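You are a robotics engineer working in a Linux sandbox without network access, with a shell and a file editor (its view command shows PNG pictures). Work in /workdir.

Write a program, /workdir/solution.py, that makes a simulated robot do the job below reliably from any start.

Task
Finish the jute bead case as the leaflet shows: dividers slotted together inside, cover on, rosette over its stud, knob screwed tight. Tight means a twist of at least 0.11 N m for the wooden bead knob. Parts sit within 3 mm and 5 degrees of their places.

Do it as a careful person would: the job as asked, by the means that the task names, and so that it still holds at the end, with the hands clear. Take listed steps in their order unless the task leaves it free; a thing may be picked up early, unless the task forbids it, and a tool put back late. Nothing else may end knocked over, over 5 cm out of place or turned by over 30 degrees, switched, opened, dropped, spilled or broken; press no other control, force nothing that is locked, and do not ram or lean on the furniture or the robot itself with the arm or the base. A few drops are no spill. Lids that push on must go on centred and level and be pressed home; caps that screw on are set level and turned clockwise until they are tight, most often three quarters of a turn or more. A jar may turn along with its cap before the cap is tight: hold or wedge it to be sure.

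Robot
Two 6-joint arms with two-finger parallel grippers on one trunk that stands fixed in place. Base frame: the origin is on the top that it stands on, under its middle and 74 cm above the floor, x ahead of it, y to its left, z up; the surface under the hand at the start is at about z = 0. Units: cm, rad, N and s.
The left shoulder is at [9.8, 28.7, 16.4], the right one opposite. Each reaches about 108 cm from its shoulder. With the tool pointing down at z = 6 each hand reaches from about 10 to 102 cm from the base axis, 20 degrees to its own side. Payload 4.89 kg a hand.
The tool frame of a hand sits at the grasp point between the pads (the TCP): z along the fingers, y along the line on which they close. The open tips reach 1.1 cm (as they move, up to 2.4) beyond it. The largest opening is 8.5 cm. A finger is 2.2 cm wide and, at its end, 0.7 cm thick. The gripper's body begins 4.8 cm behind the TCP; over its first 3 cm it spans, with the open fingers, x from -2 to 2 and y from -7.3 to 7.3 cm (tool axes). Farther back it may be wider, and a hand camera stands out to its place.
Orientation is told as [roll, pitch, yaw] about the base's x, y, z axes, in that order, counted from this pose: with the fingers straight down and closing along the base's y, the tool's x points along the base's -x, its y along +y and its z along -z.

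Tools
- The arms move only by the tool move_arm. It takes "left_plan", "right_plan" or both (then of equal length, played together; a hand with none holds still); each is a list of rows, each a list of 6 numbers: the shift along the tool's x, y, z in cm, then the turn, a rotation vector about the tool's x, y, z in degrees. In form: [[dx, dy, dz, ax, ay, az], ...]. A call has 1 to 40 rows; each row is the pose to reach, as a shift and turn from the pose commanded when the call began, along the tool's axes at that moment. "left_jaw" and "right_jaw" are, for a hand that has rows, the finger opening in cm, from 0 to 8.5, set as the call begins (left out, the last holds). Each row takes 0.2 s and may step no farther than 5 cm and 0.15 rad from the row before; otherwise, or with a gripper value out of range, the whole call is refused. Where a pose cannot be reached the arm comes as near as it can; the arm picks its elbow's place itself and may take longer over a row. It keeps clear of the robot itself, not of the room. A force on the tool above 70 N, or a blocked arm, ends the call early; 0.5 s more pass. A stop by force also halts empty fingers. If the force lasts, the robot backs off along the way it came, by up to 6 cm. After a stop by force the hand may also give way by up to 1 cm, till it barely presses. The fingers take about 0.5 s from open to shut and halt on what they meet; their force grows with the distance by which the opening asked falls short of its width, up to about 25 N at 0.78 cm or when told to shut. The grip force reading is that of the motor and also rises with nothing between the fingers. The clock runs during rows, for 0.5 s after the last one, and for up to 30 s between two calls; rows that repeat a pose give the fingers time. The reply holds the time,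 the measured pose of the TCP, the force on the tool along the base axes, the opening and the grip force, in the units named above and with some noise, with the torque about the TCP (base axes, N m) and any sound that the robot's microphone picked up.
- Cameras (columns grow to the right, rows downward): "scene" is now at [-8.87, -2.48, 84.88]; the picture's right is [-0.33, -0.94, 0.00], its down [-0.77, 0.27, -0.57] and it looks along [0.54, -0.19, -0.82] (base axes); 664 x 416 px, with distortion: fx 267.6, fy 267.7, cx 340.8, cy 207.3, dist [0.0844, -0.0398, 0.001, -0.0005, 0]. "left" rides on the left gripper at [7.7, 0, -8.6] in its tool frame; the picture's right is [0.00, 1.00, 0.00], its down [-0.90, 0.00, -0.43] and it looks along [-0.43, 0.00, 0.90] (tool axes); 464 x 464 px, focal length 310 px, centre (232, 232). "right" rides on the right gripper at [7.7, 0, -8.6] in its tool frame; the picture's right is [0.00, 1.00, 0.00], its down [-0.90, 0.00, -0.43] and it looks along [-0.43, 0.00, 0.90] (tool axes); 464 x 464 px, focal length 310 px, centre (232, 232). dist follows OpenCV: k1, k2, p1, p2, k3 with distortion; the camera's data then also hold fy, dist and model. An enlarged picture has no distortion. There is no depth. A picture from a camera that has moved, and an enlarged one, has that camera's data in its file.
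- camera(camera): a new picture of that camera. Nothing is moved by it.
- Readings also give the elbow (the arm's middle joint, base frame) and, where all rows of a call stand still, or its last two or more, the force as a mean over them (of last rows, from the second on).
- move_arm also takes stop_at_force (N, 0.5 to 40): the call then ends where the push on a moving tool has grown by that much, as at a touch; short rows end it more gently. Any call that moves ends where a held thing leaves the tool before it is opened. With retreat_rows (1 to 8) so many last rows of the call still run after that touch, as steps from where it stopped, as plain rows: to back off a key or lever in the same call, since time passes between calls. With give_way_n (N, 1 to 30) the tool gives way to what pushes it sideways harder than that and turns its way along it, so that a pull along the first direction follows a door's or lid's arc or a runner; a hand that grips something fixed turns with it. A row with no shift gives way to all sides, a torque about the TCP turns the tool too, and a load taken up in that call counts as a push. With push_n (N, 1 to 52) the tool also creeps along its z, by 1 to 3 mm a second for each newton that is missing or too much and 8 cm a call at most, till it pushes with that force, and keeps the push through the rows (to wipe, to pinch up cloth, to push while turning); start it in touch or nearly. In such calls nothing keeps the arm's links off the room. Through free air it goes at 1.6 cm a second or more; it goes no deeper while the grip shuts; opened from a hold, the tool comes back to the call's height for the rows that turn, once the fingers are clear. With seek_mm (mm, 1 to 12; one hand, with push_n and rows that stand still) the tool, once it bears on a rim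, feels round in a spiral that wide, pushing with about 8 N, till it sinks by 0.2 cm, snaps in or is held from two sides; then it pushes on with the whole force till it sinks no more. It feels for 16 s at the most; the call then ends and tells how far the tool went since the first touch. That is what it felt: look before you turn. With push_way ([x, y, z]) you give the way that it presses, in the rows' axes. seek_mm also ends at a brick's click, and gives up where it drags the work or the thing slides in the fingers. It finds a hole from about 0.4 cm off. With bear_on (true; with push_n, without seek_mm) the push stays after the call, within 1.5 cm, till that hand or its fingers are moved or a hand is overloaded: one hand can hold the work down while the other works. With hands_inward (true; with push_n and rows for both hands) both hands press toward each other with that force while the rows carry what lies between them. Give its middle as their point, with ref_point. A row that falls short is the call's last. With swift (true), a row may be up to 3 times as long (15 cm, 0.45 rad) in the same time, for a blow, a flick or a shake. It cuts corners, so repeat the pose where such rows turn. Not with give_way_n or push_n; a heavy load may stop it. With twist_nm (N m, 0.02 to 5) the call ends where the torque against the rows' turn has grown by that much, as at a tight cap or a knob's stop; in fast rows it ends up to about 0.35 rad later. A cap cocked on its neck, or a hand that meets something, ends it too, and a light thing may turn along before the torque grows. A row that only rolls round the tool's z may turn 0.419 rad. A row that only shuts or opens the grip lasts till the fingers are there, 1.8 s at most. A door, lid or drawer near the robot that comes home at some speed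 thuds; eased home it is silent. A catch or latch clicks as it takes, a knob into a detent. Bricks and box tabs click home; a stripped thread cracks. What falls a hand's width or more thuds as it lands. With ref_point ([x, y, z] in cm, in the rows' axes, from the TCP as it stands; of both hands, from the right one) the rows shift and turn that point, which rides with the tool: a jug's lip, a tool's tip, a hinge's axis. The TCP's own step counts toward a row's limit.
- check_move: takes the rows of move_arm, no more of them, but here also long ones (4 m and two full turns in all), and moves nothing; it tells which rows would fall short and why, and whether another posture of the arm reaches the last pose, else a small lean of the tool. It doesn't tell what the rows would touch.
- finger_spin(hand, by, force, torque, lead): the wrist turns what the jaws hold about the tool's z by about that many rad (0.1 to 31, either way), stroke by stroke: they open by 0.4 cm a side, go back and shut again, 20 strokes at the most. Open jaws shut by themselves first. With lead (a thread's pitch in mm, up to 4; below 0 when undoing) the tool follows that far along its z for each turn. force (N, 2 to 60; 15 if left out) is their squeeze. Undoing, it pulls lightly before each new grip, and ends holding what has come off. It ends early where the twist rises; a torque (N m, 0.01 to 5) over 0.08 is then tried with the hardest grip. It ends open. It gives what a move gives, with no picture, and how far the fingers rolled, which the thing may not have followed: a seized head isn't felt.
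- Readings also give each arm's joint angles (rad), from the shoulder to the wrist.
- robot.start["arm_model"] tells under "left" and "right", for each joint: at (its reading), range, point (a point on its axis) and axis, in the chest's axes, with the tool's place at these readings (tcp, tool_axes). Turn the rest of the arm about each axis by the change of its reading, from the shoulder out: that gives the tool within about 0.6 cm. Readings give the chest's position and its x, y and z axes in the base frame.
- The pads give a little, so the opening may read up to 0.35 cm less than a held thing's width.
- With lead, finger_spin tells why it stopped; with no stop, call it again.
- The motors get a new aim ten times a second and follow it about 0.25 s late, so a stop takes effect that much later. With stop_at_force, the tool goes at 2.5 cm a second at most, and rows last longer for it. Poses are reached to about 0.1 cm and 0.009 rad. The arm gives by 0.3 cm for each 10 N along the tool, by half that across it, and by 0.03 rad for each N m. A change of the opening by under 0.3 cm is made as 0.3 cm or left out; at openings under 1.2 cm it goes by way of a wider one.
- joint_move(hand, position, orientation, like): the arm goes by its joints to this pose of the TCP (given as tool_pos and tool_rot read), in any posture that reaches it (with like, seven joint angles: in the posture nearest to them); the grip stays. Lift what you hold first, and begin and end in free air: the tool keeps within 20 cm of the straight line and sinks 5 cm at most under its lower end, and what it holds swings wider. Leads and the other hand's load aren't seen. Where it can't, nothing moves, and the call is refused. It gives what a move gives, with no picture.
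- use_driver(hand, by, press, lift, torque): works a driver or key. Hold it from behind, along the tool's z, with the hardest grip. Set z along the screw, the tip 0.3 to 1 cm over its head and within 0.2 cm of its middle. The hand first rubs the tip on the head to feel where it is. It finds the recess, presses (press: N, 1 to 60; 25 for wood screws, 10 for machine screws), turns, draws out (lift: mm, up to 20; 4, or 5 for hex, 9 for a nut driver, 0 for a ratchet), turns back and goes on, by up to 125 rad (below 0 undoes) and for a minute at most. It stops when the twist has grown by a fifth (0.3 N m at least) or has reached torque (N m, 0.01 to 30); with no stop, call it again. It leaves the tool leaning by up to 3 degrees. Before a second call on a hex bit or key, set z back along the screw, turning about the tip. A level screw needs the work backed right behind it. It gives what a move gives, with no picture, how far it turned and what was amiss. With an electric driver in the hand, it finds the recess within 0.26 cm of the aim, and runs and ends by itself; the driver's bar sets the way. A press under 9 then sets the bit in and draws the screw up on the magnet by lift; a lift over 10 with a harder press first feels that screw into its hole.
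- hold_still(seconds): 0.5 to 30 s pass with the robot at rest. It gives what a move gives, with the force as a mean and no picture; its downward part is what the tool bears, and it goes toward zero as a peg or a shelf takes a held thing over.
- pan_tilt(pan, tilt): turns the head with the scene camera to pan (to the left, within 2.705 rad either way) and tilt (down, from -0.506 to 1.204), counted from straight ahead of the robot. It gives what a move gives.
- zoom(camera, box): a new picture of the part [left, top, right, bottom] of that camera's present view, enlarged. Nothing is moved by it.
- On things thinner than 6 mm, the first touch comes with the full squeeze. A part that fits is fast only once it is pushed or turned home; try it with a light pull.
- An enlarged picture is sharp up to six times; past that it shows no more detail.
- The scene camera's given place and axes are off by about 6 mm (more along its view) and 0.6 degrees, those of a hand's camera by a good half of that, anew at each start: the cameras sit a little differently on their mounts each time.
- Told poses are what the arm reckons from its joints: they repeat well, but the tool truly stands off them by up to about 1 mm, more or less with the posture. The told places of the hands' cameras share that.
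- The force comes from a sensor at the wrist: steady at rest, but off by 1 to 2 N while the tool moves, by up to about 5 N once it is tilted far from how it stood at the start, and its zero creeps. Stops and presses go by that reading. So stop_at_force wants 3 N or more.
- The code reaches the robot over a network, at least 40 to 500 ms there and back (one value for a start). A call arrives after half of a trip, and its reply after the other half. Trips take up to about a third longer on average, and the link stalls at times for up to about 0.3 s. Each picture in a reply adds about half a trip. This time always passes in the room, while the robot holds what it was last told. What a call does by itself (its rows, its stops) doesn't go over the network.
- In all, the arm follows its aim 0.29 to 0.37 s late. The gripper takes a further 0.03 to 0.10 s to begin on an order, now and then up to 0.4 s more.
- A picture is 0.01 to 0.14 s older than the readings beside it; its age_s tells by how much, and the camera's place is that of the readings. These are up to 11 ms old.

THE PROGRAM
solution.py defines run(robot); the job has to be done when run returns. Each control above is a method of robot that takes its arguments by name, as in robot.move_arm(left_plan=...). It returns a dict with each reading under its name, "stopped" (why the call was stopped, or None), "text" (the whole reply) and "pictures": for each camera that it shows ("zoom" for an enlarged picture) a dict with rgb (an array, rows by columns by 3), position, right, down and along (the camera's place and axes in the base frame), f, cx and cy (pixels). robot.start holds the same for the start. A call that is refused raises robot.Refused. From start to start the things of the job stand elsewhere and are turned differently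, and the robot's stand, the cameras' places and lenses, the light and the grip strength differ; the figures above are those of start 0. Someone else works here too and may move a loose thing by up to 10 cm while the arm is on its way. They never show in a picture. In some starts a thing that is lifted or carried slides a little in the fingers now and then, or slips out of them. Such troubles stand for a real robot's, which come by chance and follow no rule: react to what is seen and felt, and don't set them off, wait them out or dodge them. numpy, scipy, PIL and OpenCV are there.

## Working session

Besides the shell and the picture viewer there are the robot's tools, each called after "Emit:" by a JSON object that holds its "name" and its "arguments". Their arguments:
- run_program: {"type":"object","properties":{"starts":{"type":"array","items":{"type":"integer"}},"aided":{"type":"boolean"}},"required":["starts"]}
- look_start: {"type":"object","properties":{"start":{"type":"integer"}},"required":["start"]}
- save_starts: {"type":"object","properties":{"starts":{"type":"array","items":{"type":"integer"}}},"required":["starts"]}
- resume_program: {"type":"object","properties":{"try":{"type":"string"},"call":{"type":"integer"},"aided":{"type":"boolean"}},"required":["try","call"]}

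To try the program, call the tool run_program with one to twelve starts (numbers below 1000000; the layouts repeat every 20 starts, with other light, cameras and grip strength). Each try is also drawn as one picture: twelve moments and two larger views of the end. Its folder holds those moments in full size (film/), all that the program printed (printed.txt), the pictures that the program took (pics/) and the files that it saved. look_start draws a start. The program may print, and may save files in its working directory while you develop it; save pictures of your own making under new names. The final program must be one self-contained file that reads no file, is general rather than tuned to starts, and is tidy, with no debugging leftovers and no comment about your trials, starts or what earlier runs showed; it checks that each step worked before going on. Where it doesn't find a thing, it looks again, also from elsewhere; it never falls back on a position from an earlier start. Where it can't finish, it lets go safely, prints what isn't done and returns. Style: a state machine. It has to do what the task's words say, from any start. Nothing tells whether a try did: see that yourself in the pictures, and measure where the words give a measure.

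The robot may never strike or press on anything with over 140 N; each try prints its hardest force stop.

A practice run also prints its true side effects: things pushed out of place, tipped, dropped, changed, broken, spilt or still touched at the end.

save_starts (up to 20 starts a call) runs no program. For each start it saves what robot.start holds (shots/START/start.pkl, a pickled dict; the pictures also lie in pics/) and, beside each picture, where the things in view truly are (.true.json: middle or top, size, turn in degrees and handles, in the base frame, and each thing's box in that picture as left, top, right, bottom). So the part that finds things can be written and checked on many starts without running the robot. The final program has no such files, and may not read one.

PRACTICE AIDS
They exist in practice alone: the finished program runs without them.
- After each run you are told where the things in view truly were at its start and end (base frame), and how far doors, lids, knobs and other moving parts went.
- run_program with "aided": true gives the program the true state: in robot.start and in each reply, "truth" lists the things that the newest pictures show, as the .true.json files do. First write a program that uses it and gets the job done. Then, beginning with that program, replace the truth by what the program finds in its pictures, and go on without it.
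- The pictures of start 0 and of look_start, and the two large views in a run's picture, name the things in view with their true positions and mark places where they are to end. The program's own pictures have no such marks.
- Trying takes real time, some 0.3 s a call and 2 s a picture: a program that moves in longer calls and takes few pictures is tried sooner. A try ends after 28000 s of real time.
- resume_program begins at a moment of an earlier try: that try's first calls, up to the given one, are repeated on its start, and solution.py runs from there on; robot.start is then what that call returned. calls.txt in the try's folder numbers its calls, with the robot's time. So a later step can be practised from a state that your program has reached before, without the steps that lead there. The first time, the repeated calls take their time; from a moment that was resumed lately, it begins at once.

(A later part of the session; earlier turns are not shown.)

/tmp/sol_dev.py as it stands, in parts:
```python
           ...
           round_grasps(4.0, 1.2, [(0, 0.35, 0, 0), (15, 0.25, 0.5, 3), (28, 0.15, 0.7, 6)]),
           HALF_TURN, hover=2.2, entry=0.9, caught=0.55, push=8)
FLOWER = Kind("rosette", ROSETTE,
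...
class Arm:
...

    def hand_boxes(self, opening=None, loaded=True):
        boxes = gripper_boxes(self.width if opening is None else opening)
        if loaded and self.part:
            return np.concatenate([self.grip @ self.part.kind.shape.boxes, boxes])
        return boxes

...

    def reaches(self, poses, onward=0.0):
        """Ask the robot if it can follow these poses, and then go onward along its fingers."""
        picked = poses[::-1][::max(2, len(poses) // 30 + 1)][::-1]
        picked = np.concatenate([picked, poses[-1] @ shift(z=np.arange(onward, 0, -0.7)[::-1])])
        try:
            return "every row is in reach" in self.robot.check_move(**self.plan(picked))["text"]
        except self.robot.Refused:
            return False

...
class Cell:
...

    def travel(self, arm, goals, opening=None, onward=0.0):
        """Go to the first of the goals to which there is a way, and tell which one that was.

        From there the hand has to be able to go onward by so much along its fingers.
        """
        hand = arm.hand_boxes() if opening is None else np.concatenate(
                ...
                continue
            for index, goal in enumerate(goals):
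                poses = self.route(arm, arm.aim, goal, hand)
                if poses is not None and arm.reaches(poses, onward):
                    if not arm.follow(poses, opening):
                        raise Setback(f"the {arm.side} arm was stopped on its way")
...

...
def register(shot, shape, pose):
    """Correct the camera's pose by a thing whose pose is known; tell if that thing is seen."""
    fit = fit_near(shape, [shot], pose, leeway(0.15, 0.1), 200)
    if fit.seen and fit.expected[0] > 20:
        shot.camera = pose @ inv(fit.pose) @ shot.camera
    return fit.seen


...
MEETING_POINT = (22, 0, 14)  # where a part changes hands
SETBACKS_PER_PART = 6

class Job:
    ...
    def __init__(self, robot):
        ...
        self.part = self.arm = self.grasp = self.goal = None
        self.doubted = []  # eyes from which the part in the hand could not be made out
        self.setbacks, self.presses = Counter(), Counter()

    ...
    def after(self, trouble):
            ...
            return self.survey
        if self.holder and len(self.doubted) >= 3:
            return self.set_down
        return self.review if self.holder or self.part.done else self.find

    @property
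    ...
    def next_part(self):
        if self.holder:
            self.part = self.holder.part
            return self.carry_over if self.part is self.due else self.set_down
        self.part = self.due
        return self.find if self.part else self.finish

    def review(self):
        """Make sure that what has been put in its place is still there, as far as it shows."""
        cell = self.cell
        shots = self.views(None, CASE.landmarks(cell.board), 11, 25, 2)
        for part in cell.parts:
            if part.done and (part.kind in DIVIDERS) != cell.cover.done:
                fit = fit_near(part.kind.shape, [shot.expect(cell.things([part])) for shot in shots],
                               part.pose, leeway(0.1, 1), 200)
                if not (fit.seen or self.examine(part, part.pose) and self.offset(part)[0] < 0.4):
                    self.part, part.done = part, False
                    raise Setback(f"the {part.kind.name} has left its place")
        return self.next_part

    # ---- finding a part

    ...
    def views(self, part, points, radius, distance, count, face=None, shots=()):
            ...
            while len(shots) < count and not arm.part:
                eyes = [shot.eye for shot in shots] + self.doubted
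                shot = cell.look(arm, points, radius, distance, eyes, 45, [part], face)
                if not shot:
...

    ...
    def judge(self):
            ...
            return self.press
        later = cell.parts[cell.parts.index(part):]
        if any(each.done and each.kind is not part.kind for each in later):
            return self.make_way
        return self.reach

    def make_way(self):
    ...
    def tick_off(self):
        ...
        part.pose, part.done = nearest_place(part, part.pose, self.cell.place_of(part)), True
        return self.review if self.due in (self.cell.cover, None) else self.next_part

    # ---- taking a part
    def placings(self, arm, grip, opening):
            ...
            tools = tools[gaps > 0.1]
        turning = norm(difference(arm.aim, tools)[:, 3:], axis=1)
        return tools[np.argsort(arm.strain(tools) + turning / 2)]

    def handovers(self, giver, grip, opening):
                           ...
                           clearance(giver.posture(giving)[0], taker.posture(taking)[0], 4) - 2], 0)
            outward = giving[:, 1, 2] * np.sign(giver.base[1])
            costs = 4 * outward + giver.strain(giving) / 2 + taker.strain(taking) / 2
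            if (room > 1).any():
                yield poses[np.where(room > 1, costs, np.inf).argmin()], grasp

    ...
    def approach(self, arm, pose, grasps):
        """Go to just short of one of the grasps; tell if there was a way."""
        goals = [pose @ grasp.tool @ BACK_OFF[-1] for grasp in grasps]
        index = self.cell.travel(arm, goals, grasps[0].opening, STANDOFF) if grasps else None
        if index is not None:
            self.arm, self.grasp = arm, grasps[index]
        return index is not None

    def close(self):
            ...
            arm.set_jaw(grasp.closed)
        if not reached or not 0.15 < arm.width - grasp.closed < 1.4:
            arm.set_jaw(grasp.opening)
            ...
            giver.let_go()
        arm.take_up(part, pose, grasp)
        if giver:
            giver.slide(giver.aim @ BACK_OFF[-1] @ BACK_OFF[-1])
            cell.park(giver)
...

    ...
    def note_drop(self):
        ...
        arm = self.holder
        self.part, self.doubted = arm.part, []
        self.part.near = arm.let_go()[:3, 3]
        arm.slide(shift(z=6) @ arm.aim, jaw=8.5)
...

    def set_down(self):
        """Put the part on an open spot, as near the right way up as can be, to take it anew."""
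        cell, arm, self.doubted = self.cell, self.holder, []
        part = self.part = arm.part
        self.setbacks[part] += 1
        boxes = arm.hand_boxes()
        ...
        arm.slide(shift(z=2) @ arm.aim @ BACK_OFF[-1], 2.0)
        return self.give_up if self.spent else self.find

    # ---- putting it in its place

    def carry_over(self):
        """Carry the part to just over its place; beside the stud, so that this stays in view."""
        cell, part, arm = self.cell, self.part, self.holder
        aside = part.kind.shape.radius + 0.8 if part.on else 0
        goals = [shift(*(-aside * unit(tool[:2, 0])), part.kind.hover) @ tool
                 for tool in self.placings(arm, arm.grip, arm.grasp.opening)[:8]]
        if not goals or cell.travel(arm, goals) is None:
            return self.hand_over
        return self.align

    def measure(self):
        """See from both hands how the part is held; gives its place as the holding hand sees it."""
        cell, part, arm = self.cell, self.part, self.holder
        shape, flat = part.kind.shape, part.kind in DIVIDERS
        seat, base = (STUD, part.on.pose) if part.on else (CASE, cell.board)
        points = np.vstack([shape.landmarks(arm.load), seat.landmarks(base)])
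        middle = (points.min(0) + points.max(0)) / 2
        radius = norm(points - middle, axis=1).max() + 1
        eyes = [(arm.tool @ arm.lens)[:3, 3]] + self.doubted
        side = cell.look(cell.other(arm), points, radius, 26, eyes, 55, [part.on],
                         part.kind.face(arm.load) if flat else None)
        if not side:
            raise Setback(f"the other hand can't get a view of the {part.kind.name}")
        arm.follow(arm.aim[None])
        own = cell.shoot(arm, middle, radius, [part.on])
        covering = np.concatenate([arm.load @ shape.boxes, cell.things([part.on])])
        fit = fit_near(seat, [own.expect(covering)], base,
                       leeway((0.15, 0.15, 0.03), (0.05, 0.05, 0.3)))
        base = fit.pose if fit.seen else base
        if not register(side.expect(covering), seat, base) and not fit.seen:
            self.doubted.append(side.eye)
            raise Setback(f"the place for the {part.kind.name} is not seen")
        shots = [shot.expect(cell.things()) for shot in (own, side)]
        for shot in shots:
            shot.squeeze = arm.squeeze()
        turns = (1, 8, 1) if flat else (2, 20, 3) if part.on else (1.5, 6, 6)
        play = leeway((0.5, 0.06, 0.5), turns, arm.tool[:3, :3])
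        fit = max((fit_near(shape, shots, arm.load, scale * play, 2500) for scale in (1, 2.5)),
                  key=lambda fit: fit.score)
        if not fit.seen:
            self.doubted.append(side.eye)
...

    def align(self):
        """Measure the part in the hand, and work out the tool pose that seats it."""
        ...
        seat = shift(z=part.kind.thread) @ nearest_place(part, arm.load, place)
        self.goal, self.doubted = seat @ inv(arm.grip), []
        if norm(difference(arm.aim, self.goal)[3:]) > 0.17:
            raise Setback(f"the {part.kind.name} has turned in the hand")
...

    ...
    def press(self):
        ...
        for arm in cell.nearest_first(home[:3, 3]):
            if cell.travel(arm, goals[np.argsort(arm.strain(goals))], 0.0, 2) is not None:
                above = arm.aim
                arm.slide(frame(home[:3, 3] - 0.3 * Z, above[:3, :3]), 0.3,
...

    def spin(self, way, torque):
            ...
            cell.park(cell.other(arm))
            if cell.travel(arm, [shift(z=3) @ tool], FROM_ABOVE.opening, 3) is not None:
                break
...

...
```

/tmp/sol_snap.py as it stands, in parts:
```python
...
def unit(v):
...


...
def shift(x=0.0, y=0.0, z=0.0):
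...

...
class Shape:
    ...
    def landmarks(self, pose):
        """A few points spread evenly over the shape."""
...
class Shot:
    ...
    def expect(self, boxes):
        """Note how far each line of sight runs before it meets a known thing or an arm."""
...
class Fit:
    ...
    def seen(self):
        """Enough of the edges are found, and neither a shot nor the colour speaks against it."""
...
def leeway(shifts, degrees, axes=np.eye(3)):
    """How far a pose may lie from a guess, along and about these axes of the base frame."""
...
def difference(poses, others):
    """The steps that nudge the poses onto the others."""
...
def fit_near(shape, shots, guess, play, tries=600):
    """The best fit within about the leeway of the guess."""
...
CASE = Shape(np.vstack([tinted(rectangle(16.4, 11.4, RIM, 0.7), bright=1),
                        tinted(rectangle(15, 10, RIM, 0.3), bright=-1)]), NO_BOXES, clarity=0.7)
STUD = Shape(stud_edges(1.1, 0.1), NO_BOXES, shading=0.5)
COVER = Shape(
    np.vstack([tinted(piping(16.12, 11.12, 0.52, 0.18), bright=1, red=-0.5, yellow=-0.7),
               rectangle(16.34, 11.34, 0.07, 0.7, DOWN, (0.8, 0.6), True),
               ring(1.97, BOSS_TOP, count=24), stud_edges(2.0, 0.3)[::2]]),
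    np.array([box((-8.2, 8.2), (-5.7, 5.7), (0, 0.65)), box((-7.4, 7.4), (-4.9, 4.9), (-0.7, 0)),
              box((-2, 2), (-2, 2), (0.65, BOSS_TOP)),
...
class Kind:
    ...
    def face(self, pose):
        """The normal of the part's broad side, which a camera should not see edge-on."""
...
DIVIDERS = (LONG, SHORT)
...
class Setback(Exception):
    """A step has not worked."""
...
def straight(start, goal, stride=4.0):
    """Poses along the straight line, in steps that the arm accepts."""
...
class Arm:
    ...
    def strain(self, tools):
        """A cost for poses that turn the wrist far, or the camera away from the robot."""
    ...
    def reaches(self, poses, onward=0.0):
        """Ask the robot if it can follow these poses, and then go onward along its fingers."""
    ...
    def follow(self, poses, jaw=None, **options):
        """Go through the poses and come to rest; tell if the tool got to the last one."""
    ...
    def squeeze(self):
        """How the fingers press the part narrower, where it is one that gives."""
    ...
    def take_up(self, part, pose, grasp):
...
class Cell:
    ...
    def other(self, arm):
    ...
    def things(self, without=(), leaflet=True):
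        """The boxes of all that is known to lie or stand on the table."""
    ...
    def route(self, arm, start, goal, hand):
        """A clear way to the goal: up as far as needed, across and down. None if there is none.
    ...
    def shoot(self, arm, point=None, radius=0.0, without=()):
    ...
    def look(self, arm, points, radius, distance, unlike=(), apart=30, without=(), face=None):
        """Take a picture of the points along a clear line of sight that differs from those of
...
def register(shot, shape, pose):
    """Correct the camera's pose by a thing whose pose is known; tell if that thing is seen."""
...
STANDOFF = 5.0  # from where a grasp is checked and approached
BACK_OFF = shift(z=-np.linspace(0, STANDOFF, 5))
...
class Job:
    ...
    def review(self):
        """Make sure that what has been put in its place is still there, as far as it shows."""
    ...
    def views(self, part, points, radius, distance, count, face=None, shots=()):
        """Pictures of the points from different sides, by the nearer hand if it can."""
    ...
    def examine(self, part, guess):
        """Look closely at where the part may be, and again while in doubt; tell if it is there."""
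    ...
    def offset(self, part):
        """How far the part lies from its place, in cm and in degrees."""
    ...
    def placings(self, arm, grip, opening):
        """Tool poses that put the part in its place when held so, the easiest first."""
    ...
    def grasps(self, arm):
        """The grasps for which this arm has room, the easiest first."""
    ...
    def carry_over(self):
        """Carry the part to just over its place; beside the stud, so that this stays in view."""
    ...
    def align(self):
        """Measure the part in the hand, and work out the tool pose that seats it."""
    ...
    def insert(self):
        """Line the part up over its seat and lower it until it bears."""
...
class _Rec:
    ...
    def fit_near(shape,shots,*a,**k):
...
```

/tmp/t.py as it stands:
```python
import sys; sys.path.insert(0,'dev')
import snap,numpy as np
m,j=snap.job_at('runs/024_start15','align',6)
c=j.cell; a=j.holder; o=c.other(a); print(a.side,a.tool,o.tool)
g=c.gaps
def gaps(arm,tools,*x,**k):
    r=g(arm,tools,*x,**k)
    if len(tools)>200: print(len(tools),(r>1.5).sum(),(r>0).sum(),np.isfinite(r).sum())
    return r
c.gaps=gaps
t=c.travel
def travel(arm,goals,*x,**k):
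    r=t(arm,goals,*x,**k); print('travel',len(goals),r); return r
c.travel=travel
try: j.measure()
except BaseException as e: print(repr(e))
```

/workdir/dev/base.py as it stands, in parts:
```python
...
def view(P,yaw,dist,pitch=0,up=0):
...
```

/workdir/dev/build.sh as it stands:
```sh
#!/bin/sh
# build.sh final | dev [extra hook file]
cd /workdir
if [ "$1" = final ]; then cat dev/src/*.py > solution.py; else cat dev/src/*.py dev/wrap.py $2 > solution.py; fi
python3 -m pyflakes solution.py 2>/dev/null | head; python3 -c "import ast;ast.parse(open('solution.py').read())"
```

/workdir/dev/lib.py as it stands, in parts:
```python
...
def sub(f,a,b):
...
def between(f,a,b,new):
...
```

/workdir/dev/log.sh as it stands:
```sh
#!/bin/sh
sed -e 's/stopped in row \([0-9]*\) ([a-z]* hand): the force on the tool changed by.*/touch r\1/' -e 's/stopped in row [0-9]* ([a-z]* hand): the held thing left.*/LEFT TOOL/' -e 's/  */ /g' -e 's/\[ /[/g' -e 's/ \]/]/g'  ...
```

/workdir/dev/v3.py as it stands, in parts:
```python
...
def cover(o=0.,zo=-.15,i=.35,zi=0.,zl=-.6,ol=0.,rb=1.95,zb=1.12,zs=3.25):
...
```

```bash
cd /workdir && cp -r dev/src /tmp/src_before && cat > /tmp/e.py <<'E'
import sys; sys.path.insert(0,'dev')
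from lib import sub,between
# after
sub('70','''        if self.holder and len(self.doubted) >= 3:
            return self.set_down
        return self.review if self.holder or self.part.done else self.find
''','''        if self.holder:
            return self.next_part if len(self.eyes) < 3 else self.set_down
        return self.review if self.part.done else self.find
''')
sub('70','''        self.doubted = []  # eyes from which the part in the hand could not be made out
''','''        self.eyes = []  # from where the part has been measured since it was taken
''')
between('70','    def review(self):','    # ---- finding a part','''    def review(self):
        """Make sure that the cover, and what has been put on it, is still in its place."""
        cell = self.cell
        on_top = [part for part in cell.parts if part.done and part.kind not in DIVIDERS]
        shots = self.views(None, COVER.landmarks(cell.cover.pose), 11, 25, 2) if on_top else []
        for part in on_top:
            showing = [shot.expect(cell.things([part])) for shot in shots]
            if not (fit_near(part.kind.shape, showing, part.pose, leeway(0.1, 1), 200).seen
                    or self.examine(part, part.pose) and self.offset(part)[0] < 0.4):
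                self.part, part.done = part, False
                raise Setback(f"the {part.kind.name} has left its place")
        return self.next_part

''')
sub('70','''                eyes = [shot.eye for shot in shots] + self.doubted
''','''                eyes = [shot.eye for shot in shots]
''')
sub('70','''        later = cell.parts[cell.parts.index(part):]
        if any(each.done and each.kind is not part.kind for each in later):
            return self.make_way
        return self.reach
''','''        later = cell.parts[cell.parts.index(part):]
        return self.make_way if any(each.on and each.done for each in later) else self.reach
''')
sub('70','''        return self.review if self.due in (self.cell.cover, None) else self.next_part
''','''        return self.next_part if self.due else self.review
''')
sub('70','''        turning = norm(difference(arm.aim, tools)[:, 3:], axis=1)
        return tools[np.argsort(arm.strain(tools) + turning / 2)]
''','''        turning = norm(difference(arm.aim, tools)[:, 3:], axis=1)
        return tools[np.argsort(arm.strain(tools) + turning / 2 + 4 * arm.crossing(tools))]
''')
sub('70','''            outward = giving[:, 1, 2] * np.sign(giver.base[1])
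            costs = 4 * outward + giver.strain(giving) / 2 + taker.strain(taking) / 2
''','''            costs = 8 * giver.crossing(giving) + giver.strain(giving) + taker.strain(taking)
''')
sub('40','''    def hand_boxes(self''','''    def crossing(self, tools):
        """How far the hand leans over to the other arm's side, from -1 to 1."""
        return tools[:, 1, 2] * np.sign(self.base[1])

    def hand_boxes(self''')
sub('70','''        goals = [pose @ grasp.tool @ BACK_OFF[-1] for grasp in grasps]
        index = self.cell.travel(arm, goals, grasps[0].opening, STANDOFF) if grasps else None
        if index is not None:
''','''        if not grasps:
            return False
        tools = pose @ np.array([grasp.tool for grasp in grasps])
        index = self.cell.travel(arm, tools @ BACK_OFF[-1], grasps[0].opening, tools)
        if index is not None:
''')
sub('70','0.15 < arm.width - grasp.closed < 1.4','0.09 < arm.width - grasp.closed < 1.4')
sub('70','''        arm.take_up(part, pose, grasp)
        if giver:''','''        arm.take_up(part, pose, grasp)
        self.eyes = []
        if giver:''')
sub('70','''        self.part, self.doubted = arm.part, []
        self.part.near''','''        self.part = arm.part
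        self.part.near''')
sub('70','''        cell, arm, self.doubted = self.cell, self.holder, []
''','''        cell, arm = self.cell, self.holder
''')
sub('70','''        return self.give_up if self.spent else self.find

    # ---- putting''','''        return self.give_up if self.spent else self.review

    # ---- putting''')
between('70','    def carry_over(self):','    def align(self):','''    def carry_over(self):
        """Carry the part to just over its place; beside the stud, so that this stays in view."""
        cell, part, arm = self.cell, self.part, self.holder
        aside = part.kind.shape.radius + 0.8 if part.on else 0
        seats = self.placings(arm, arm.grip, arm.grasp.opening)[:8]
        goals = [shift(*(-aside * unit(tool[:2, 0])), part.kind.hover) @ tool for tool in seats]
        if not goals or cell.travel(arm, goals, onward=seats) is None:
            return self.hand_over
        return self.align

    def measure(self):
        """See from both hands how the part is held; gives its place as the holder sees it."""
        cell, part, arm = self.cell, self.part, self.holder
        shape, flat = part.kind.shape, part.kind in DIVIDERS
        seat, base = (STUD, part.on.pose) if part.on else (CASE, cell.board)
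        points = np.vstack([shape.landmarks(arm.load), seat.landmarks(base)])
        middle = (points.min(0) + points.max(0)) / 2
        radius = norm(points - middle, axis=1).max() + 1
        eyes = [(arm.tool @ arm.lens)[:3, 3]] + self.eyes
        side = cell.look(cell.other(arm), points, radius, 26, eyes, 55, [part.on],
                         part.kind.face(arm.load) if flat else None)
        arm.follow(arm.aim[None])
        shots = [cell.shoot(arm, middle, radius, [part.on])] + ([side] if side else [])
        self.eyes.append(shots[-1].eye)

        for shot in shots:
            shot.expect(np.concatenate([arm.load @ shape.boxes, cell.things([part.on])]))
        fits = [fit_near(seat, shots[:1], base, leeway((0.15, 0.15, 0.03), (0.05, 0.05, 0.3)))]
        base = fits[0].pose if fits[0].seen else base
        fits += [register(shot, seat, base) for shot in shots[1:]]
        if part.on and all(fit.support < 0.4 for fit in fits) and fits[-1].expected[0] > 15:
            raise Setback("the stud is not where it was")

        for shot in shots:
            shot.expect(cell.things()).squeeze = arm.squeeze()
        turns = (1, 8, 1) if flat else (2, 20, 3) if part.on else (0.3, 6, 6)
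        play = leeway((0.5, 0.06, 0.5), turns, arm.tool[:3, :3])
        fit = max((fit_near(shape, shots, arm.load, scale * play, 2500) for scale in (1, 2.5)),
                  key=lambda fit: fit.score)
        if not fit.seen:
            raise Setback(f"the {part.kind.name} is not seen in the hand")
        arm.grip = inv(arm.tool) @ fit.pose
        return base @ part.place

''')
sub('70','''        self.goal, self.doubted = seat @ inv(arm.grip), []
''','''        self.goal = seat @ inv(arm.grip)
''')
sub('70','''            if cell.travel(arm, goals[np.argsort(arm.strain(goals))], 0.0, 2) is not None:
''','''            goals = goals[np.argsort(arm.strain(goals))]
            if cell.travel(arm, goals, 0.0, shift(z=-2) @ goals) is not None:
''')
sub('70','''FROM_ABOVE.opening, 3) is not None''','''FROM_ABOVE.opening, [tool]) is not None''')
sub('60','''    """Correct the camera's pose by a thing whose pose is known; tell if that thing is seen."""''','''    """Correct the camera's pose by a thing whose pose is known; gives that thing's fit."""''')
sub('60','''        shot.camera = pose @ inv(fit.pose) @ shot.camera
    return fit.seen
''','''        shot.camera = pose @ inv(fit.pose) @ shot.camera
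    return fit
''')
between('40','    def reaches(self','        try:','''    def reaches(self, poses, onward=None):
        """Ask the robot if it can follow these poses, and from there go straight onward."""
        picked = poses[::-1][::max(2, len(poses) // 30 + 1)][::-1]
        if onward is not None:
            picked = np.concatenate([picked, straight(poses[-1], onward, 0.7)])
''')
sub('50','opening=None, onward=0.0):','opening=None, onward=None):')
sub('50','''        From there the hand has to be able to go onward by so much along its fingers.
''','''        onward holds, for each goal, a pose that the arm has to be able to reach from there.
''')
sub('50','''            for index, goal in enumerate(goals):
                poses = self.route(arm, arm.aim, goal, hand)
                if poses is not None and arm.reaches(poses, onward):
''','''            for index, (goal, end) in enumerate(zip(goals, goals if onward is None else onward)):
                poses = self.route(arm, arm.aim, goal, hand)
                if poses is not None and arm.reaches(poses, end):
''')
sub('30','hover=2.2, entry=0.9, caught=0.55','hover=2.2, entry=0.9, caught=0.9')
sub('70','SETBACKS_PER_PART = 6','SETBACKS_PER_PART = 8')
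E
python3 /tmp/e.py && grep -n "doubted" dev/src/*; dev/build.sh dev && python3 /tmp/t.py | tail -5; grep -h "measure stud" runs/02[1-4]*/log.txt | sed 's/.*sup \([0-9.]*\) st [0-9.]* \(\[.*\]\/\[[ 0-9]*\]\).*/\1 \2/' | sort -n | head -20
```

```text
travel 1 None
travel 1 None
travel 1 None
   move right 1 -> [29.26  8.49 13.94] lean 24
Stop('zoom')
0.29 [3]/[4]
0.50 [11]/[36]
0.65 [13]/[33]
0.91 [20]/[36]
0.93 [21]/[38]
0.97 [22]/[37]
1.00 [22]/[36]
1.04 [23]/[37]
1.04 [23]/[37]
1.05 [21]/[33]
1.06 [22]/[34]
1.06 [24]/[38]
1.08 [24]/[37]
1.11 [24]/[36]
1.13 [24]/[36]
1.13 [25]/[36]
1.14 [24]/[35]
1.15 [25]/[37]
1.16 [24]/[34]
1.18 [24]/[34]
```

Emit:
{"name": "run_program", "arguments": {"starts": [15,23,28,29,22,24,25,26], "aided": true}}

```text
start 15: the program ran to its end; ended at 664 s after 297 calls; force stops 0; side effects: none; picture: runs/025_start15/film.png
truly, at the start (base frame, cm): long card divider middle [27.5, 19.0, 2.8], turned 0.0 degrees; long card divider middle [27.5, 24.5, 2.8], turned 0.0 degrees; short card divider middle [27.5, 30.0, 2.8], turned 0.0 degrees; short card divider middle [27.5, 35.5, 2.8], turned 0.0 degrees; short card divider middle [27.5, 41.0, 2.8], turned 0.0 degrees; bead case cover middle [30.6, -16.2, 3.2], turned -111.0 degrees; pierced rosette middle [24.0, -35.9, 0.5], turned 114.0 degrees; wooden bead knob middle [18.4, -6.8, 1.9], turned -105.0 degrees; bead case leaflet middle [53.2, 15.6, 13.3], turned -83.0 degrees; jute bead case middle [27.5, 5.5, 3.5], turned -90.0 degrees; project board middle [27.5, 5.5, 1.4], turned -90.0 degrees
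truly, at the end (base frame, cm): long card divider middle [29.2, 5.5, 3.3], turned -90.0 degrees; long card divider middle [25.8, 5.5, 3.3], turned -90.0 degrees; short card divider middle [27.5, 1.7, 3.3], turned 0.0 degrees; short card divider middle [27.5, 5.4, 3.3], turned 0.0 degrees; short card divider middle [27.5, 9.3, 3.3], turned 0.0 degrees; bead case cover middle [27.5, 5.5, 7.7], turned -89.0 degrees; pierced rosette middle [27.5, 5.5, 8.3], turned 93.0 degrees; wooden bead knob middle [27.5, 5.5, 9.8], turned -132.0 degrees; bead case leaflet middle [53.2, 15.6, 13.3], turned -83.0 degrees; light switch rocker middle [68.5, -47.0, 45.3], turned to 7.0 degrees (shut -7.0, open 7.0); jute bead case middle [27.5, 5.5, 3.5], turned -90.0 degrees; project board middle [27.5, 5.5, 1.4], turned -90.0 degrees
truly, parts that move: light switch rocker turns from -7 (shut) to 7 (open) degrees: 7 at the start, 7 to 7 on the way, 7 at the end
setbacks 1 | The bead case is finished.

start 23: the program ran to its end; ended at 670 s after 286 calls; force stops 0; side effects: none; picture: runs/025_start23/film.png
truly, at the start (base frame, cm): long card divider middle [32.5, 14.0, 2.8], turned 0.0 degrees; long card divider middle [32.5, 19.5, 2.8], turned 0.0 degrees; short card divider middle [32.5, 25.0, 2.8], turned 0.0 degrees; short card divider middle [32.5, 30.5, 2.8], turned 0.0 degrees; short card divider middle [32.5, 36.0, 2.8], turned 0.0 degrees; bead case cover middle [34.3, -19.8, 3.2], turned 76.0 degrees; pierced rosette middle [12.5, -25.4, 0.5], turned 142.0 degrees; wooden bead knob middle [44.7, -32.8, 1.4], turned -113.0 degrees; bead case leaflet middle [58.4, 0.7, 13.3], turned -98.0 degrees; jute bead case middle [32.5, 0.5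, 3.5], turned -90.0 degrees; project board middle [32.5, 0.5, 1.4], turned -90.0 degrees
truly, at the end (base frame, cm): long card divider middle [34.2, 0.5, 3.3], turned -89.0 degrees; long card divider middle [30.8, 0.5, 3.3], turned -89.0 degrees; short card divider middle [32.6, -3.3, 3.3], turned 1.0 degrees; short card divider middle [32.5, 0.5, 3.3], turned 1.0 degrees; short card divider middle [32.4, 4.3, 3.3], turned 0.0 degrees; bead case cover middle [32.5, 0.5, 7.7], turned 91.0 degrees; pierced rosette middle [32.5, 0.6, 8.3], turned 92.0 degrees; wooden bead knob middle [32.5, 0.5, 9.8], turned -179.0 degrees
setbacks 0 | The bead case is finished.

start 28: the program ran to its end; ended at 665 s after 328 calls; force stops 0; side effects: none; picture: runs/025_start28/film.png
truly, at the start (base frame, cm): long card divider middle [32.5, 14.0, 2.8], turned 0.0 degrees; long card divider middle [32.5, 19.5, 2.8], turned 0.0 degrees; short card divider middle [32.5, 25.0, 2.8], turned 0.0 degrees; short card divider middle [32.5, 30.5, 2.8], turned 0.0 degrees; short card divider middle [32.5, 36.0, 2.8], turned 0.0 degrees; bead case cover middle [36.5, -20.4, 3.2], turned -63.0 degrees; pierced rosette middle [20.7, -38.2, 1.1], turned 170.0 degrees; wooden bead knob middle [19.2, -19.7, 1.1], turned 82.0 degrees; bead case leaflet middle [59.8, -4.4, 13.3], turned -90.0 degrees; jute bead case middle [32.5, 0.5, 3.5], turned -90.0 degrees; project board middle [32.5, 0.5, 1.4], turned -90.0 degrees
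truly, at the end (base frame, cm): long card divider middle [34.2, 0.6, 3.3], turned -89.0 degrees; long card divider middle [30.8, 0.5, 3.3], turned -89.0 degrees; short card divider middle [32.5, -3.3, 3.3], turned 0.0 degrees; short card divider middle [32.5, 0.6, 3.3], turned 1.0 degrees; short card divider middle [32.5, 4.3, 3.3], turned 0.0 degrees; bead case cover middle [32.5, 0.5, 7.7], turned -89.0 degrees; pierced rosette middle [32.5, 0.5, 8.3], turned 119.0 degrees; wooden bead knob middle [32.5, 0.5, 9.8], turned -110.0 degrees; light switch rocker middle [73.5, -52.0, 45.3], turned to 7.0 degrees (shut -7.0, open 7.0)
truly, parts that move: light switch rocker turns from -7 (shut) to 7 (open) degrees: 7 at the start, 7 to 7 on the way, 7 at the end
setbacks 2 | The bead case is finished.

start 29: the program ran to its end; ended at 640 s after 311 calls; force stops 0; side effects: none; picture: runs/025_start29/film.png
truly, at the start (base frame, cm): long card divider middle [32.5, 14.0, 2.8], turned 0.0 degrees; long card divider middle [32.5, 19.5, 2.8], turned 0.0 degrees; short card divider middle [32.5, 25.0, 2.8], turned 0.0 degrees; short card divider middle [32.5, 30.5, 2.8], turned 0.0 degrees; short card divider middle [32.5, 36.0, 2.8], turned 0.0 degrees; bead case cover middle [36.7, -19.7, 3.2], turned -109.0 degrees; pierced rosette middle [22.6, -31.3, 1.4], turned 119.0 degrees; wooden bead knob middle [36.7, -32.1, 1.9], turned 66.0 degrees; bead case leaflet middle [59.3, -8.1, 13.3], turned -90.0 degrees; jute bead case middle [32.5, 0.5, 3.5], turned -90.0 degrees; project board middle [32.5, 0.5, 1.4], turned -90.0 degrees
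truly, at the end (base frame, cm): long card divider middle [34.2, 0.4, 3.3], turned -90.0 degrees; long card divider middle [30.8, 0.4, 3.3], turned -90.0 degrees; short card divider middle [32.5, -3.4, 3.3], turned 1.0 degrees; short card divider middle [32.5, 0.4, 3.3], turned 0.0 degrees; short card divider middle [32.5, 4.2, 3.3], turned 1.0 degrees; bead case cover middle [32.5, 0.4, 7.7], turned -89.0 degrees; pierced rosette middle [32.6, 0.4, 8.3], turned 120.0 degrees; wooden bead knob middle [32.5, 0.4, 9.8], turned 83.0 degrees; light switch rocker middle [73.5, -52.0, 45.3], turned to 7.0 degrees (shut -7.0, open 7.0); bead case leaflet middle [59.3, -8.1, 13.3], turned -90.0 degrees
truly, parts that move: light switch rocker turns from -7 (shut) to 7 (open) degrees: 7 at the start, 7 to 7 on the way, 7 at the end
setbacks 1 | The bead case is finished.

start 22: the program ran to its end; ended at 755 s after 324 calls; force stops 0; side effects: none; picture: runs/025_start22/film.png
truly, at the start (base frame, cm): long card divider middle [32.5, 9.0, 2.8], turned 0.0 degrees; long card divider middle [32.5, 14.5, 2.8], turned 0.0 degrees; short card divider middle [32.5, 20.0, 2.8], turned 0.0 degrees; short card divider middle [32.5, 25.5, 2.8], turned 0.0 degrees; short card divider middle [32.5, 31.0, 2.8], turned 0.0 degrees; bead case cover middle [32.5, -26.0, 3.2], turned -90.0 degrees; wooden bead knob middle [19.1, -29.5, 1.1], turned 86.0 degrees; bead case leaflet middle [59.3, -6.5, 13.3], turned -100.0 degrees
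truly, at the end (base frame, cm): long card divider middle [34.2, -4.5, 3.3], turned -90.0 degrees; long card divider middle [30.8, -4.5, 3.3], turned -90.0 degrees; short card divider middle [32.5, -8.3, 3.3], turned 0.0 degrees; short card divider middle [32.4, -4.5, 3.3], turned 0.0 degrees; short card divider middle [32.4, -0.7, 3.3], turned 0.0 degrees; bead case cover middle [32.5, -4.5, 7.7], turned -89.0 degrees; pierced rosette middle [32.5, -4.5, 8.3], turned -106.0 degrees; wooden bead knob middle [32.5, -4.5, 9.8], turned 40.0 degrees; jute bead case middle [32.5, -4.5, 3.5], turned -90.0 degrees; bead case leaflet middle [59.3, -6.5, 13.3], turned -100.0 degrees
setbacks 0 | The bead case is finished.

start 24: the program ran to its end; ended at 671 s after 286 calls; force stops 0; side effects: none; picture: runs/025_start24/film.png
truly, at the start (base frame, cm): long card divider middle [27.5, 19.0, 2.8], turned 0.0 degrees; long card divider middle [27.5, 24.5, 2.8], turned 0.0 degrees; short card divider middle [27.5, 30.0, 2.8], turned 0.0 degrees; short card divider middle [27.5, 35.5, 2.8], turned 0.0 degrees; short card divider middle [27.5, 41.0, 2.8], turned 0.0 degrees; bead case cover middle [31.4, -15.3, 3.2], turned 2.0 degrees; pierced rosette middle [17.1, -29.6, 1.4], turned -71.0 degrees; wooden bead knob middle [35.8, -29.2, 1.9], turned 99.0 degrees; bead case leaflet middle [51.4, 6.7, 13.3], turned -90.0 degrees; jute bead case middle [27.5, 5.5, 3.5], turned -90.0 degrees; project board middle [27.5, 5.5, 1.4], turned -90.0 degrees
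truly, at the end (base frame, cm): long card divider middle [29.2, 5.4, 3.3], turned -90.0 degrees; long card divider middle [25.8, 5.4, 3.3], turned -90.0 degrees; short card divider middle [27.5, 1.7, 3.3], turned 0.0 degrees; short card divider middle [27.5, 5.5, 3.3], turned 0.0 degrees; short card divider middle [27.4, 9.2, 3.3], turned 0.0 degrees; bead case cover middle [27.5, 5.4, 7.7], turned 90.0 degrees; pierced rosette middle [27.5, 5.3, 8.3], turned -121.0 degrees; wooden bead knob middle [27.5, 5.4, 9.8], turned 56.0 degrees; light switch rocker middle [68.5, -47.0, 45.3], turned to 7.0 degrees (shut -7.0, open 7.0); bead case leaflet middle [51.4, 6.7, 13.3], turned -90.0 degrees; jute bead case middle [27.5, 5.4, 3.5], turned -90.0 degrees; project board middle [27.5, 5.5, 1.4], turned -90.0 degrees
truly, parts that move: light switch rocker turns from -7 (shut) to 7 (open) degrees: 7 at the start, 7 to 7 on the way, 7 at the end
setbacks 0 | The bead case is finished.

start 25: the program ran to its end; ended at 1146 s after 404 calls; force stops 0; side effects: none; picture: runs/025_start25/film.png
truly, at the start (base frame, cm): long card divider middle [32.5, 14.0, 2.8], turned 0.0 degrees; long card divider middle [32.5, 19.5, 2.8], turned 0.0 degrees; short card divider middle [32.5, 25.0, 2.8], turned 0.0 degrees; short card divider middle [32.5, 30.5, 2.8], turned 0.0 degrees; short card divider middle [32.5, 36.0, 2.8], turned 0.0 degrees; bead case cover middle [32.5, -21.0, 3.2], turned -90.0 degrees; pierced rosette middle [21.6, -36.2, 1.4], turned -119.0 degrees; wooden bead knob middle [42.5, -22.4, 1.9], turned 145.0 degrees; bead case leaflet middle [59.0, -10.1, 13.3], turned -88.0 degrees; jute bead case middle [32.5, 0.5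, 3.5], turned -90.0 degrees; project board middle [32.5, 0.5, 1.4], turned -90.0 degrees
truly, at the end (base frame, cm): long card divider middle [34.3, 0.4, 3.3], turned -90.0 degrees; long card divider middle [30.9, 0.5, 3.3], turned -90.0 degrees; short card divider middle [32.6, -3.3, 3.3], turned -1.0 degrees; short card divider middle [32.6, 0.5, 3.3], turned -1.0 degrees; short card divider middle [32.6, 4.3, 3.3], turned -1.0 degrees; bead case cover middle [32.6, 0.4, 7.7], turned -90.0 degrees; pierced rosette middle [32.5, 0.4, 8.3], turned -161.0 degrees; wooden bead knob middle [32.6, 0.4, 9.8], turned 47.0 degrees; bead case leaflet middle [59.0, -10.1, 13.3], turned -88.0 degrees
setbacks 1 | The bead case is finished.

start 26: the program ran to its end; ended at 737 s after 302 calls; force stops 0; side effects: none; picture: runs/025_start26/film.png
truly, at the start (base frame, cm): long card divider middle [32.5, 4.0, 2.8], turned 0.0 degrees; long card divider middle [32.5, 9.5, 2.8], turned 0.0 degrees; short card divider middle [32.5, 15.0, 2.8], turned 0.0 degrees; short card divider middle [32.5, 20.5, 2.8], turned 0.0 degrees; short card divider middle [32.5, 26.0, 2.8], turned 0.0 degrees; bead case cover middle [36.8, -28.8, 3.2], turned -45.0 degrees; pierced rosette middle [22.6, -36.5, 1.4], turned -91.0 degrees; wooden bead knob middle [42.9, -46.8, 1.9], turned -156.0 degrees; bead case leaflet middle [59.8, -5.0, 13.3], turned -89.0 degrees; jute bead case middle [32.5, -9.5, 3.5], turned -90.0 degrees; project board middle [32.5, -9.5, 1.4], turned -90.0 degrees
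truly, at the end (base frame, cm): long card divider middle [34.2, -9.5, 3.3], turned -90.0 degrees; long card divider middle [30.8, -9.5, 3.3], turned -89.0 degrees; short card divider middle [32.5, -13.3, 3.3], turned 0.0 degrees; short card divider middle [32.5, -9.5, 3.3], turned 1.0 degrees; short card divider middle [32.4, -5.7, 3.3], turned 0.0 degrees; bead case cover middle [32.5, -9.5, 7.7], turned -89.0 degrees; pierced rosette middle [32.5, -9.5, 8.3], turned -165.0 degrees; wooden bead knob middle [32.5, -9.5, 9.8], turned -119.0 degrees; jute bead case middle [32.5, -9.5, 3.5], turned -89.0 degrees; project board middle [32.5, -9.5, 1.4], turned -90.0 degrees
setbacks 1 | The bead case is finished.
```

```bash
cd /workdir; for s in 15 28 29 25 26; do echo == $s; grep -n "Setback" runs/025_start$s/log.txt; done; W=170 dev/log.sh runs/025_start25 | grep -B6 -A32 "Setback" | cut -c1-200; python3 dev/jumps.py runs/025_start*
```

```text
== 15
134:Setback: the rosette is not seen in its place
== 28
21:Setback: the long divider slipped out of the left hand
150:Setback: the knob slipped out of the right hand
== 29
139:Setback: the fingers did not get hold of the knob
== 25
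161:Setback: the rosette has left its place
== 26
105:Setback: the cover is no longer where it was seen
The knob has been tightened to 0.16 N m.
The knob is seen 0.8 mm and 1.2 degrees from its place.
[review]  #277 f64 review cover x2 sup 1.05 st 0.00 [111 99]/[190 182] sc 106 [32.44 0.5 7.72] tilt 0.1 yaw 90.9 ERR [-0.06 -0. 0.02] T 0 yaw -89
 #277 f65 review rosette x2 sup 0.30 st 0.56 [7 4]/[36 36] UNSEEN sc -13 [32.47 0.51 8.35] tilt 0.1 yaw -74.9 ERR [-1.53 -3.09 0.45] T 17 yaw -136
 #283 f66 spot [38, 14, 9, 5, 4, 2] rosette x2 sup 0.92 st 0.00 [36 42]/[77 85] sc 38 [33.94 3.66 8.05] tilt 16.7 yaw -2.4 ERR [-0.06 0.06 0.15] T 17 yaw -136
 #287 f67 spot [45, 20, 4, 3, 1, 0] rosette x2 sup 0.91 st 0.00 [50 40]/[98 92] sc 45 [34.04 3.67 8.08] tilt 19.3 yaw -0.8 ERR [0.04 0.07 0.18] T 17 yaw -136
Setback: the rosette has left its place
[find]  #293 f68 spot [53, 20, 4, 1, 1, 0] rosette x2 sup 0.98 st 0.00 [48 51]/[96 98] sc 53 [34.03 3.67 8.11] tilt 18.4 yaw -117.5 ERR [0.03 0.07 0.21] T 17 yaw -136
[make_way] [find]  #299 f69 spot [49, 16, 16] knob x2 sup 0.94 st 0.00 [36 41]/[59 62] sc 49 [32.47 0.54 9.77] tilt 1.1 yaw 87.7 ERR [-0.03 0.04 -0.03] T 0 yaw 108
[unscrew]  #303 finger_spin left [32.46, 0.45, 11.88] F [-0.5, -1.9, 0.5] w 3.47 fingers rolled: -14.486 | strokes: 6
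 #304 finger_spin left [32.43, 0.43, 12.39] F [-1.1, -1.2, -1.1] w 3.47 fingers rolled: -15.708 | strokes: 6
 #305 finger_spin left [32.24, 0.55, 13.22] F [-0.1, 0.3, -0.9] w 2.26 it has come off its thread and is still held fingers rolled: -9.425 | strokes: 4 | stopped: it has 
[set_down]  #310 left [28.1, -24.01, 4.11] F [-0.7, -0.6, 0.5] w 2.26 touch r6
[review]  #318 f70 review cover x2 sup 1.03 st 0.00 [122 109]/[221 194] sc 123 [32.47 0.53 7.72] tilt 0.4 yaw 89.8 ERR [0.17 0.03 0.02] T 0 yaw -90
[find]  #322 f71 spot [54, 38, 23, 9, 3, 0] rosette x2 sup 1.03 st 0.00 [50 53]/[99 95] sc 54 [34.24 3.73 8.03] tilt 16.8 yaw 0.7 ERR [0.14 0.03 0.13] T 16 yaw -137
[reach] [close]  #325 f72 close rosette x1 sup 1.12 st 0.00 [56]/[97] sc 29 [34.03 3.68 8.02] tilt 16.8 yaw -110.4 ERR [-0.07 -0.02 0.12] T 16 yaw -137
[carry_over] [align]  #336 f73 measure stud x1 sup 0.45 st 0.00 [10]/[36] UNSEEN sc 3 [32.32 0.47 7.7] tilt 0.1 yaw 89.6 ERR [0.02 -0.03 0.] T 0 yaw -90
 #336 f74 measure rosette x2 sup 0.89 st 0.00 [38 43]/[91 84] sc 35 [35.29 -1.19 11.71] tilt 3.1 yaw -135.4 ERR [-0.01 0.01 0.11] T 3 yaw -162
 #336 f75 measure rosette x2 sup 0.90 st 0.00 [37 44]/[91 84] sc 36 [35.3 -1.19 11.71] tilt 3.4 yaw -135.3 ERR [-0. 0.01 0.11] T 3 yaw -162
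[insert]  #339 left [32.35, 0.52, 12.38] F [-0.5, -0.4, -0.4] w 4.17 touch r9
 #340 left [32.37, 0.53, 10.06] F [-0.5, 0.0, 2.4] w 4.17 stopped in row 2 (left hand): it sank and bears again, or is held from two sides; the commanded pose is now the 
[release] [check]  #344 f76 check rosette x2 sup 0.82 st 0.00 [34 34]/[81 79] sc 28 [32.49 0.49 8.44] tilt 0.6 yaw -135.4 ERR [-0.01 -0.01 0.04] T 0 yaw -162
 #344 f77 check rosette x2 sup 0.82 st 0.00 [35 33]/[81 79] sc 28 [32.5 0.49 8.45] tilt 0.3 yaw -135.4 ERR [-0. -0.01 0.05] T 0 yaw -162
The rosette is seen 0.9 mm and 0.6 degrees from its place.
[find]  #350 f78 spot [53] knob x2 sup 1.04 st 0.06 [41 44]/[59 61] sc 54 [28.1 -24. 2.04] tilt 0.2 yaw -60.0 ERR [-0. 0. 0.14] T 0 yaw 48
[reach] [close]  #353 f79 close knob x1 sup 1.30 st 0.11 [52]/[59] sc 31 [28.07 -24.04 2.03] tilt 0.2 yaw 167.8 ERR [-0.03 -0.04 0.13] T 0 yaw 48
[carry_over] [align]  #366 f80 measure stud x1 sup 1.18 st 0.00 [26]/[36] sc 17 [32.47 0.55 7.71] tilt 0.1 yaw 89.6 ERR [0.07 0.05 0.01] T 0 yaw -90
 #366 f81 measure knob x2 sup 0.76 st 0.02 [42 18]/[61 55] sc 32 [34.35 1.59 12.33] tilt 0.6 yaw -165.3 ERR [0.05 -0.01 0.03] T 0 yaw 75
 #366 f82 measure knob x2 sup 0.76 st 0.00 [42 18]/[60 56] sc 33 [34.35 1.59 12.33] tilt 0.5 yaw -165.1 ERR [0.05 -0.01 0.03] T 0 yaw 75
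[insert]  #370 right [32.39, 0.56, 12.8] F [-0.2, -0.6, -0.1] w 2.38 touch r9
 #371 right [32.3, 0.58, 12.25] F [-0.6, -0.6, 0.3] w 2.26 stopped in row 2 (right hand): it sank and bears again, or is held from two sides; the commanded pose is now th
[release] [check]  #375 f83 check knob x2 sup 0.89 st 0.05 [43 32]/[64 59] sc 45 [32.39 0.71 10.36] tilt 0.8 yaw -165.1 ERR [-0.01 0.01 -0.04] T 0 yaw 68
 #375 f84 check knob x2 sup 0.88 st 0.05 [42 32]/[64 59] sc 44 [32.39 0.7 10.36] tilt 0.5 yaw -165.2 ERR [-0.01 0. -0.04] T 0 yaw 68
[screw]  #381 finger_spin left [32.48, 0.45, 11.74] F [-0.5, 0.0, -0.8] w 3.47 fingers rolled: 19.024 | strokes: 7
 #382 finger_spin left [32.5, 0.41, 11.44] F [0.6, -1.4, -0.2] w 3.47 the twist at the wrist rose to the torque asked for fingers rolled: 18.012 | strokes: 8 | stopped: t
 #390 f85 spot [30, 14, 14, 8, 0, -1] knob x2 sup 0.73 st 0.00 [31 27]/[59 59] sc 31 [32.54 0.48 9.82] tilt 2.4 yaw 94.8 ERR [-0.06 0.08 0.02] T 0 yaw 47
 #393 f86 spot [49, 10, 7, 7, 7, 4] knob x3 sup 0.75 st 0.02 [25 31 39]/[59 59 66] sc 50 [32.55 0.46 9.8] tilt 177.6 yaw 95.1 ERR [-0.05 0.06 -0.] T 0 yaw 47
 #396 f87 spot [50, 7, 7, 7, 6, 4] knob x4 sup 0.65 st 0.01 [29 29 34 20]/[59 59 66 66] sc 51 [32.54 0.47 9.8] tilt 178.2 yaw 97.1 ERR [-0.06 0.07 0.] T 0 yaw 47
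The knob has been tightened to 0.16 N m.
025_start25 pierced rosette #262->263 finger_spin screw 7 t 583.5 [32.6  0.5  8.4] [34.   3.6  7.9] d 3.4 yaw -143 -136 R [35.93, -35.61, 33.06]
025_start25 wooden bead knob #305->306 move_arm unscrew 7 t 829.3 [32.3  0.5 11. ] [32.2  0.5 16. ] d 0.1 yaw -142 -142 R [35.93, -35.61, 33.06]
025_start26 bead case cover #178->179 move_arm reach 5 t 340.6 [ 36.8 -28.8   3.2] [ 34.7 -33.9   3.2] d 5.5 yaw -45 -46 R [36.63, -28.85, 9.7]
025_start29 wooden bead knob #239->240 move_arm close 7 t 386.1 [ 36.7 -32.1   1.9] [ 31.1 -33.8   1.9] d 5.9 yaw 66 75 R [36.68, -32.04, 3.67]
```

```bash
cd /workdir && for d in runs/021* runs/022* runs/024* runs/025*; do echo -n "$(basename $d): "; awk '/^\[screw\]/{p=1} /^\[(finish|find|unscrew)\]/{p=0} p' $d/log.txt | grep -E "spot|review" | sed 's/.* \(spot\|review\) .*\(knob\|rosette\|cover\) x\([0-9]\) sup \([0-9.]*\).*/\1:\2\3=\4/' | sed 's/spot:knob/k/;s/review:/R/' | tr '\n' ' '; echo; done
```

```text
021_start10: k2=0.87 
021_start11: k2=0.90 
021_start2: k2=0.81 
021_start4: k2=0.80 k3=0.84 
021_start5: k2=0.95 
021_start6: k2=0.96 
022_start12: k2=0.89 
022_start13: k2=0.76 k3=0.57 k4=0.62 k2=0.81 
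022_start14: 
022_start15: 
022_start16: k2=1.00 
022_start17: k2=0.74 k3=0.79 k4=0.81 
022_start18: k2=0.92 
022_start19: k2=0.96 
024_start14: k2=0.89 [review] knob #599 t=1219.2 cpu=101 Rcover2=1.11 Rrosette2=1.01 Rknob2=0.84 
024_start15: 
024_start20: k2=0.80 k3=0.80 [review] knob #312 t=652.9 cpu=57 Rcover2=1.10 Rrosette2=0.97 Rknob2=0.82 
024_start21: k2=0.97 [review] knob #450 t=943.3 cpu=77 Rcover2=1.13 Rrosette2=1.13 Rknob2=0.93 
024_start23: 
024_start27: k2=0.73 k3=0.81 [review] knob #458 t=889.2 cpu=81 Rcover2=1.10 Rrosette2=0.99 Rknob2=0.98 
024_start28: 
024_start29: 
025_start15: k2=0.83 [review] knob #289 t=651.0 cpu=54 Rcover2=1.02 Rrosette2=1.06 Rknob2=0.78 
025_start22: k2=0.90 [review] knob #316 t=740.0 cpu=54 Rcover2=1.14 Rrosette2=1.20 Rknob2=0.88 
025_start23: k2=0.95 [review] knob #278 t=655.3 cpu=49 Rcover2=1.15 Rrosette2=1.12 Rknob2=0.90 
025_start24: k2=0.96 [review] knob #278 t=656.3 cpu=50 Rcover2=1.04 Rrosette2=0.83 Rknob2=0.94 
025_start25: k2=0.97 [review] knob #271 t=594.4 cpu=49 Rcover2=1.05 Rrosette2=0.30 spot:rosette2=0.92 spot:rosette2=0.91 k2=0.73 k3=0.75 k4=0.65 [review] knob #396 t=1130.6 cpu=73 Rcover2=1.10 Rrosette2=1.16 Rknob2=0.77 
025_start26: k2=0.94 [review] knob #294 t=721.3 cpu=57 Rcover2=1.15 Rrosette2=1.08 Rknob2=0.89 
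025_start28: k2=0.91 [review] knob #320 t=653.0 cpu=60 Rcover2=1.09 Rrosette2=1.17 Rknob2=0.87 
025_start29: k2=0.92 [review] knob #303 t=628.0 cpu=55 Rcover2=1.13 Rrosette2=1.13 Rknob2=0.91 
```

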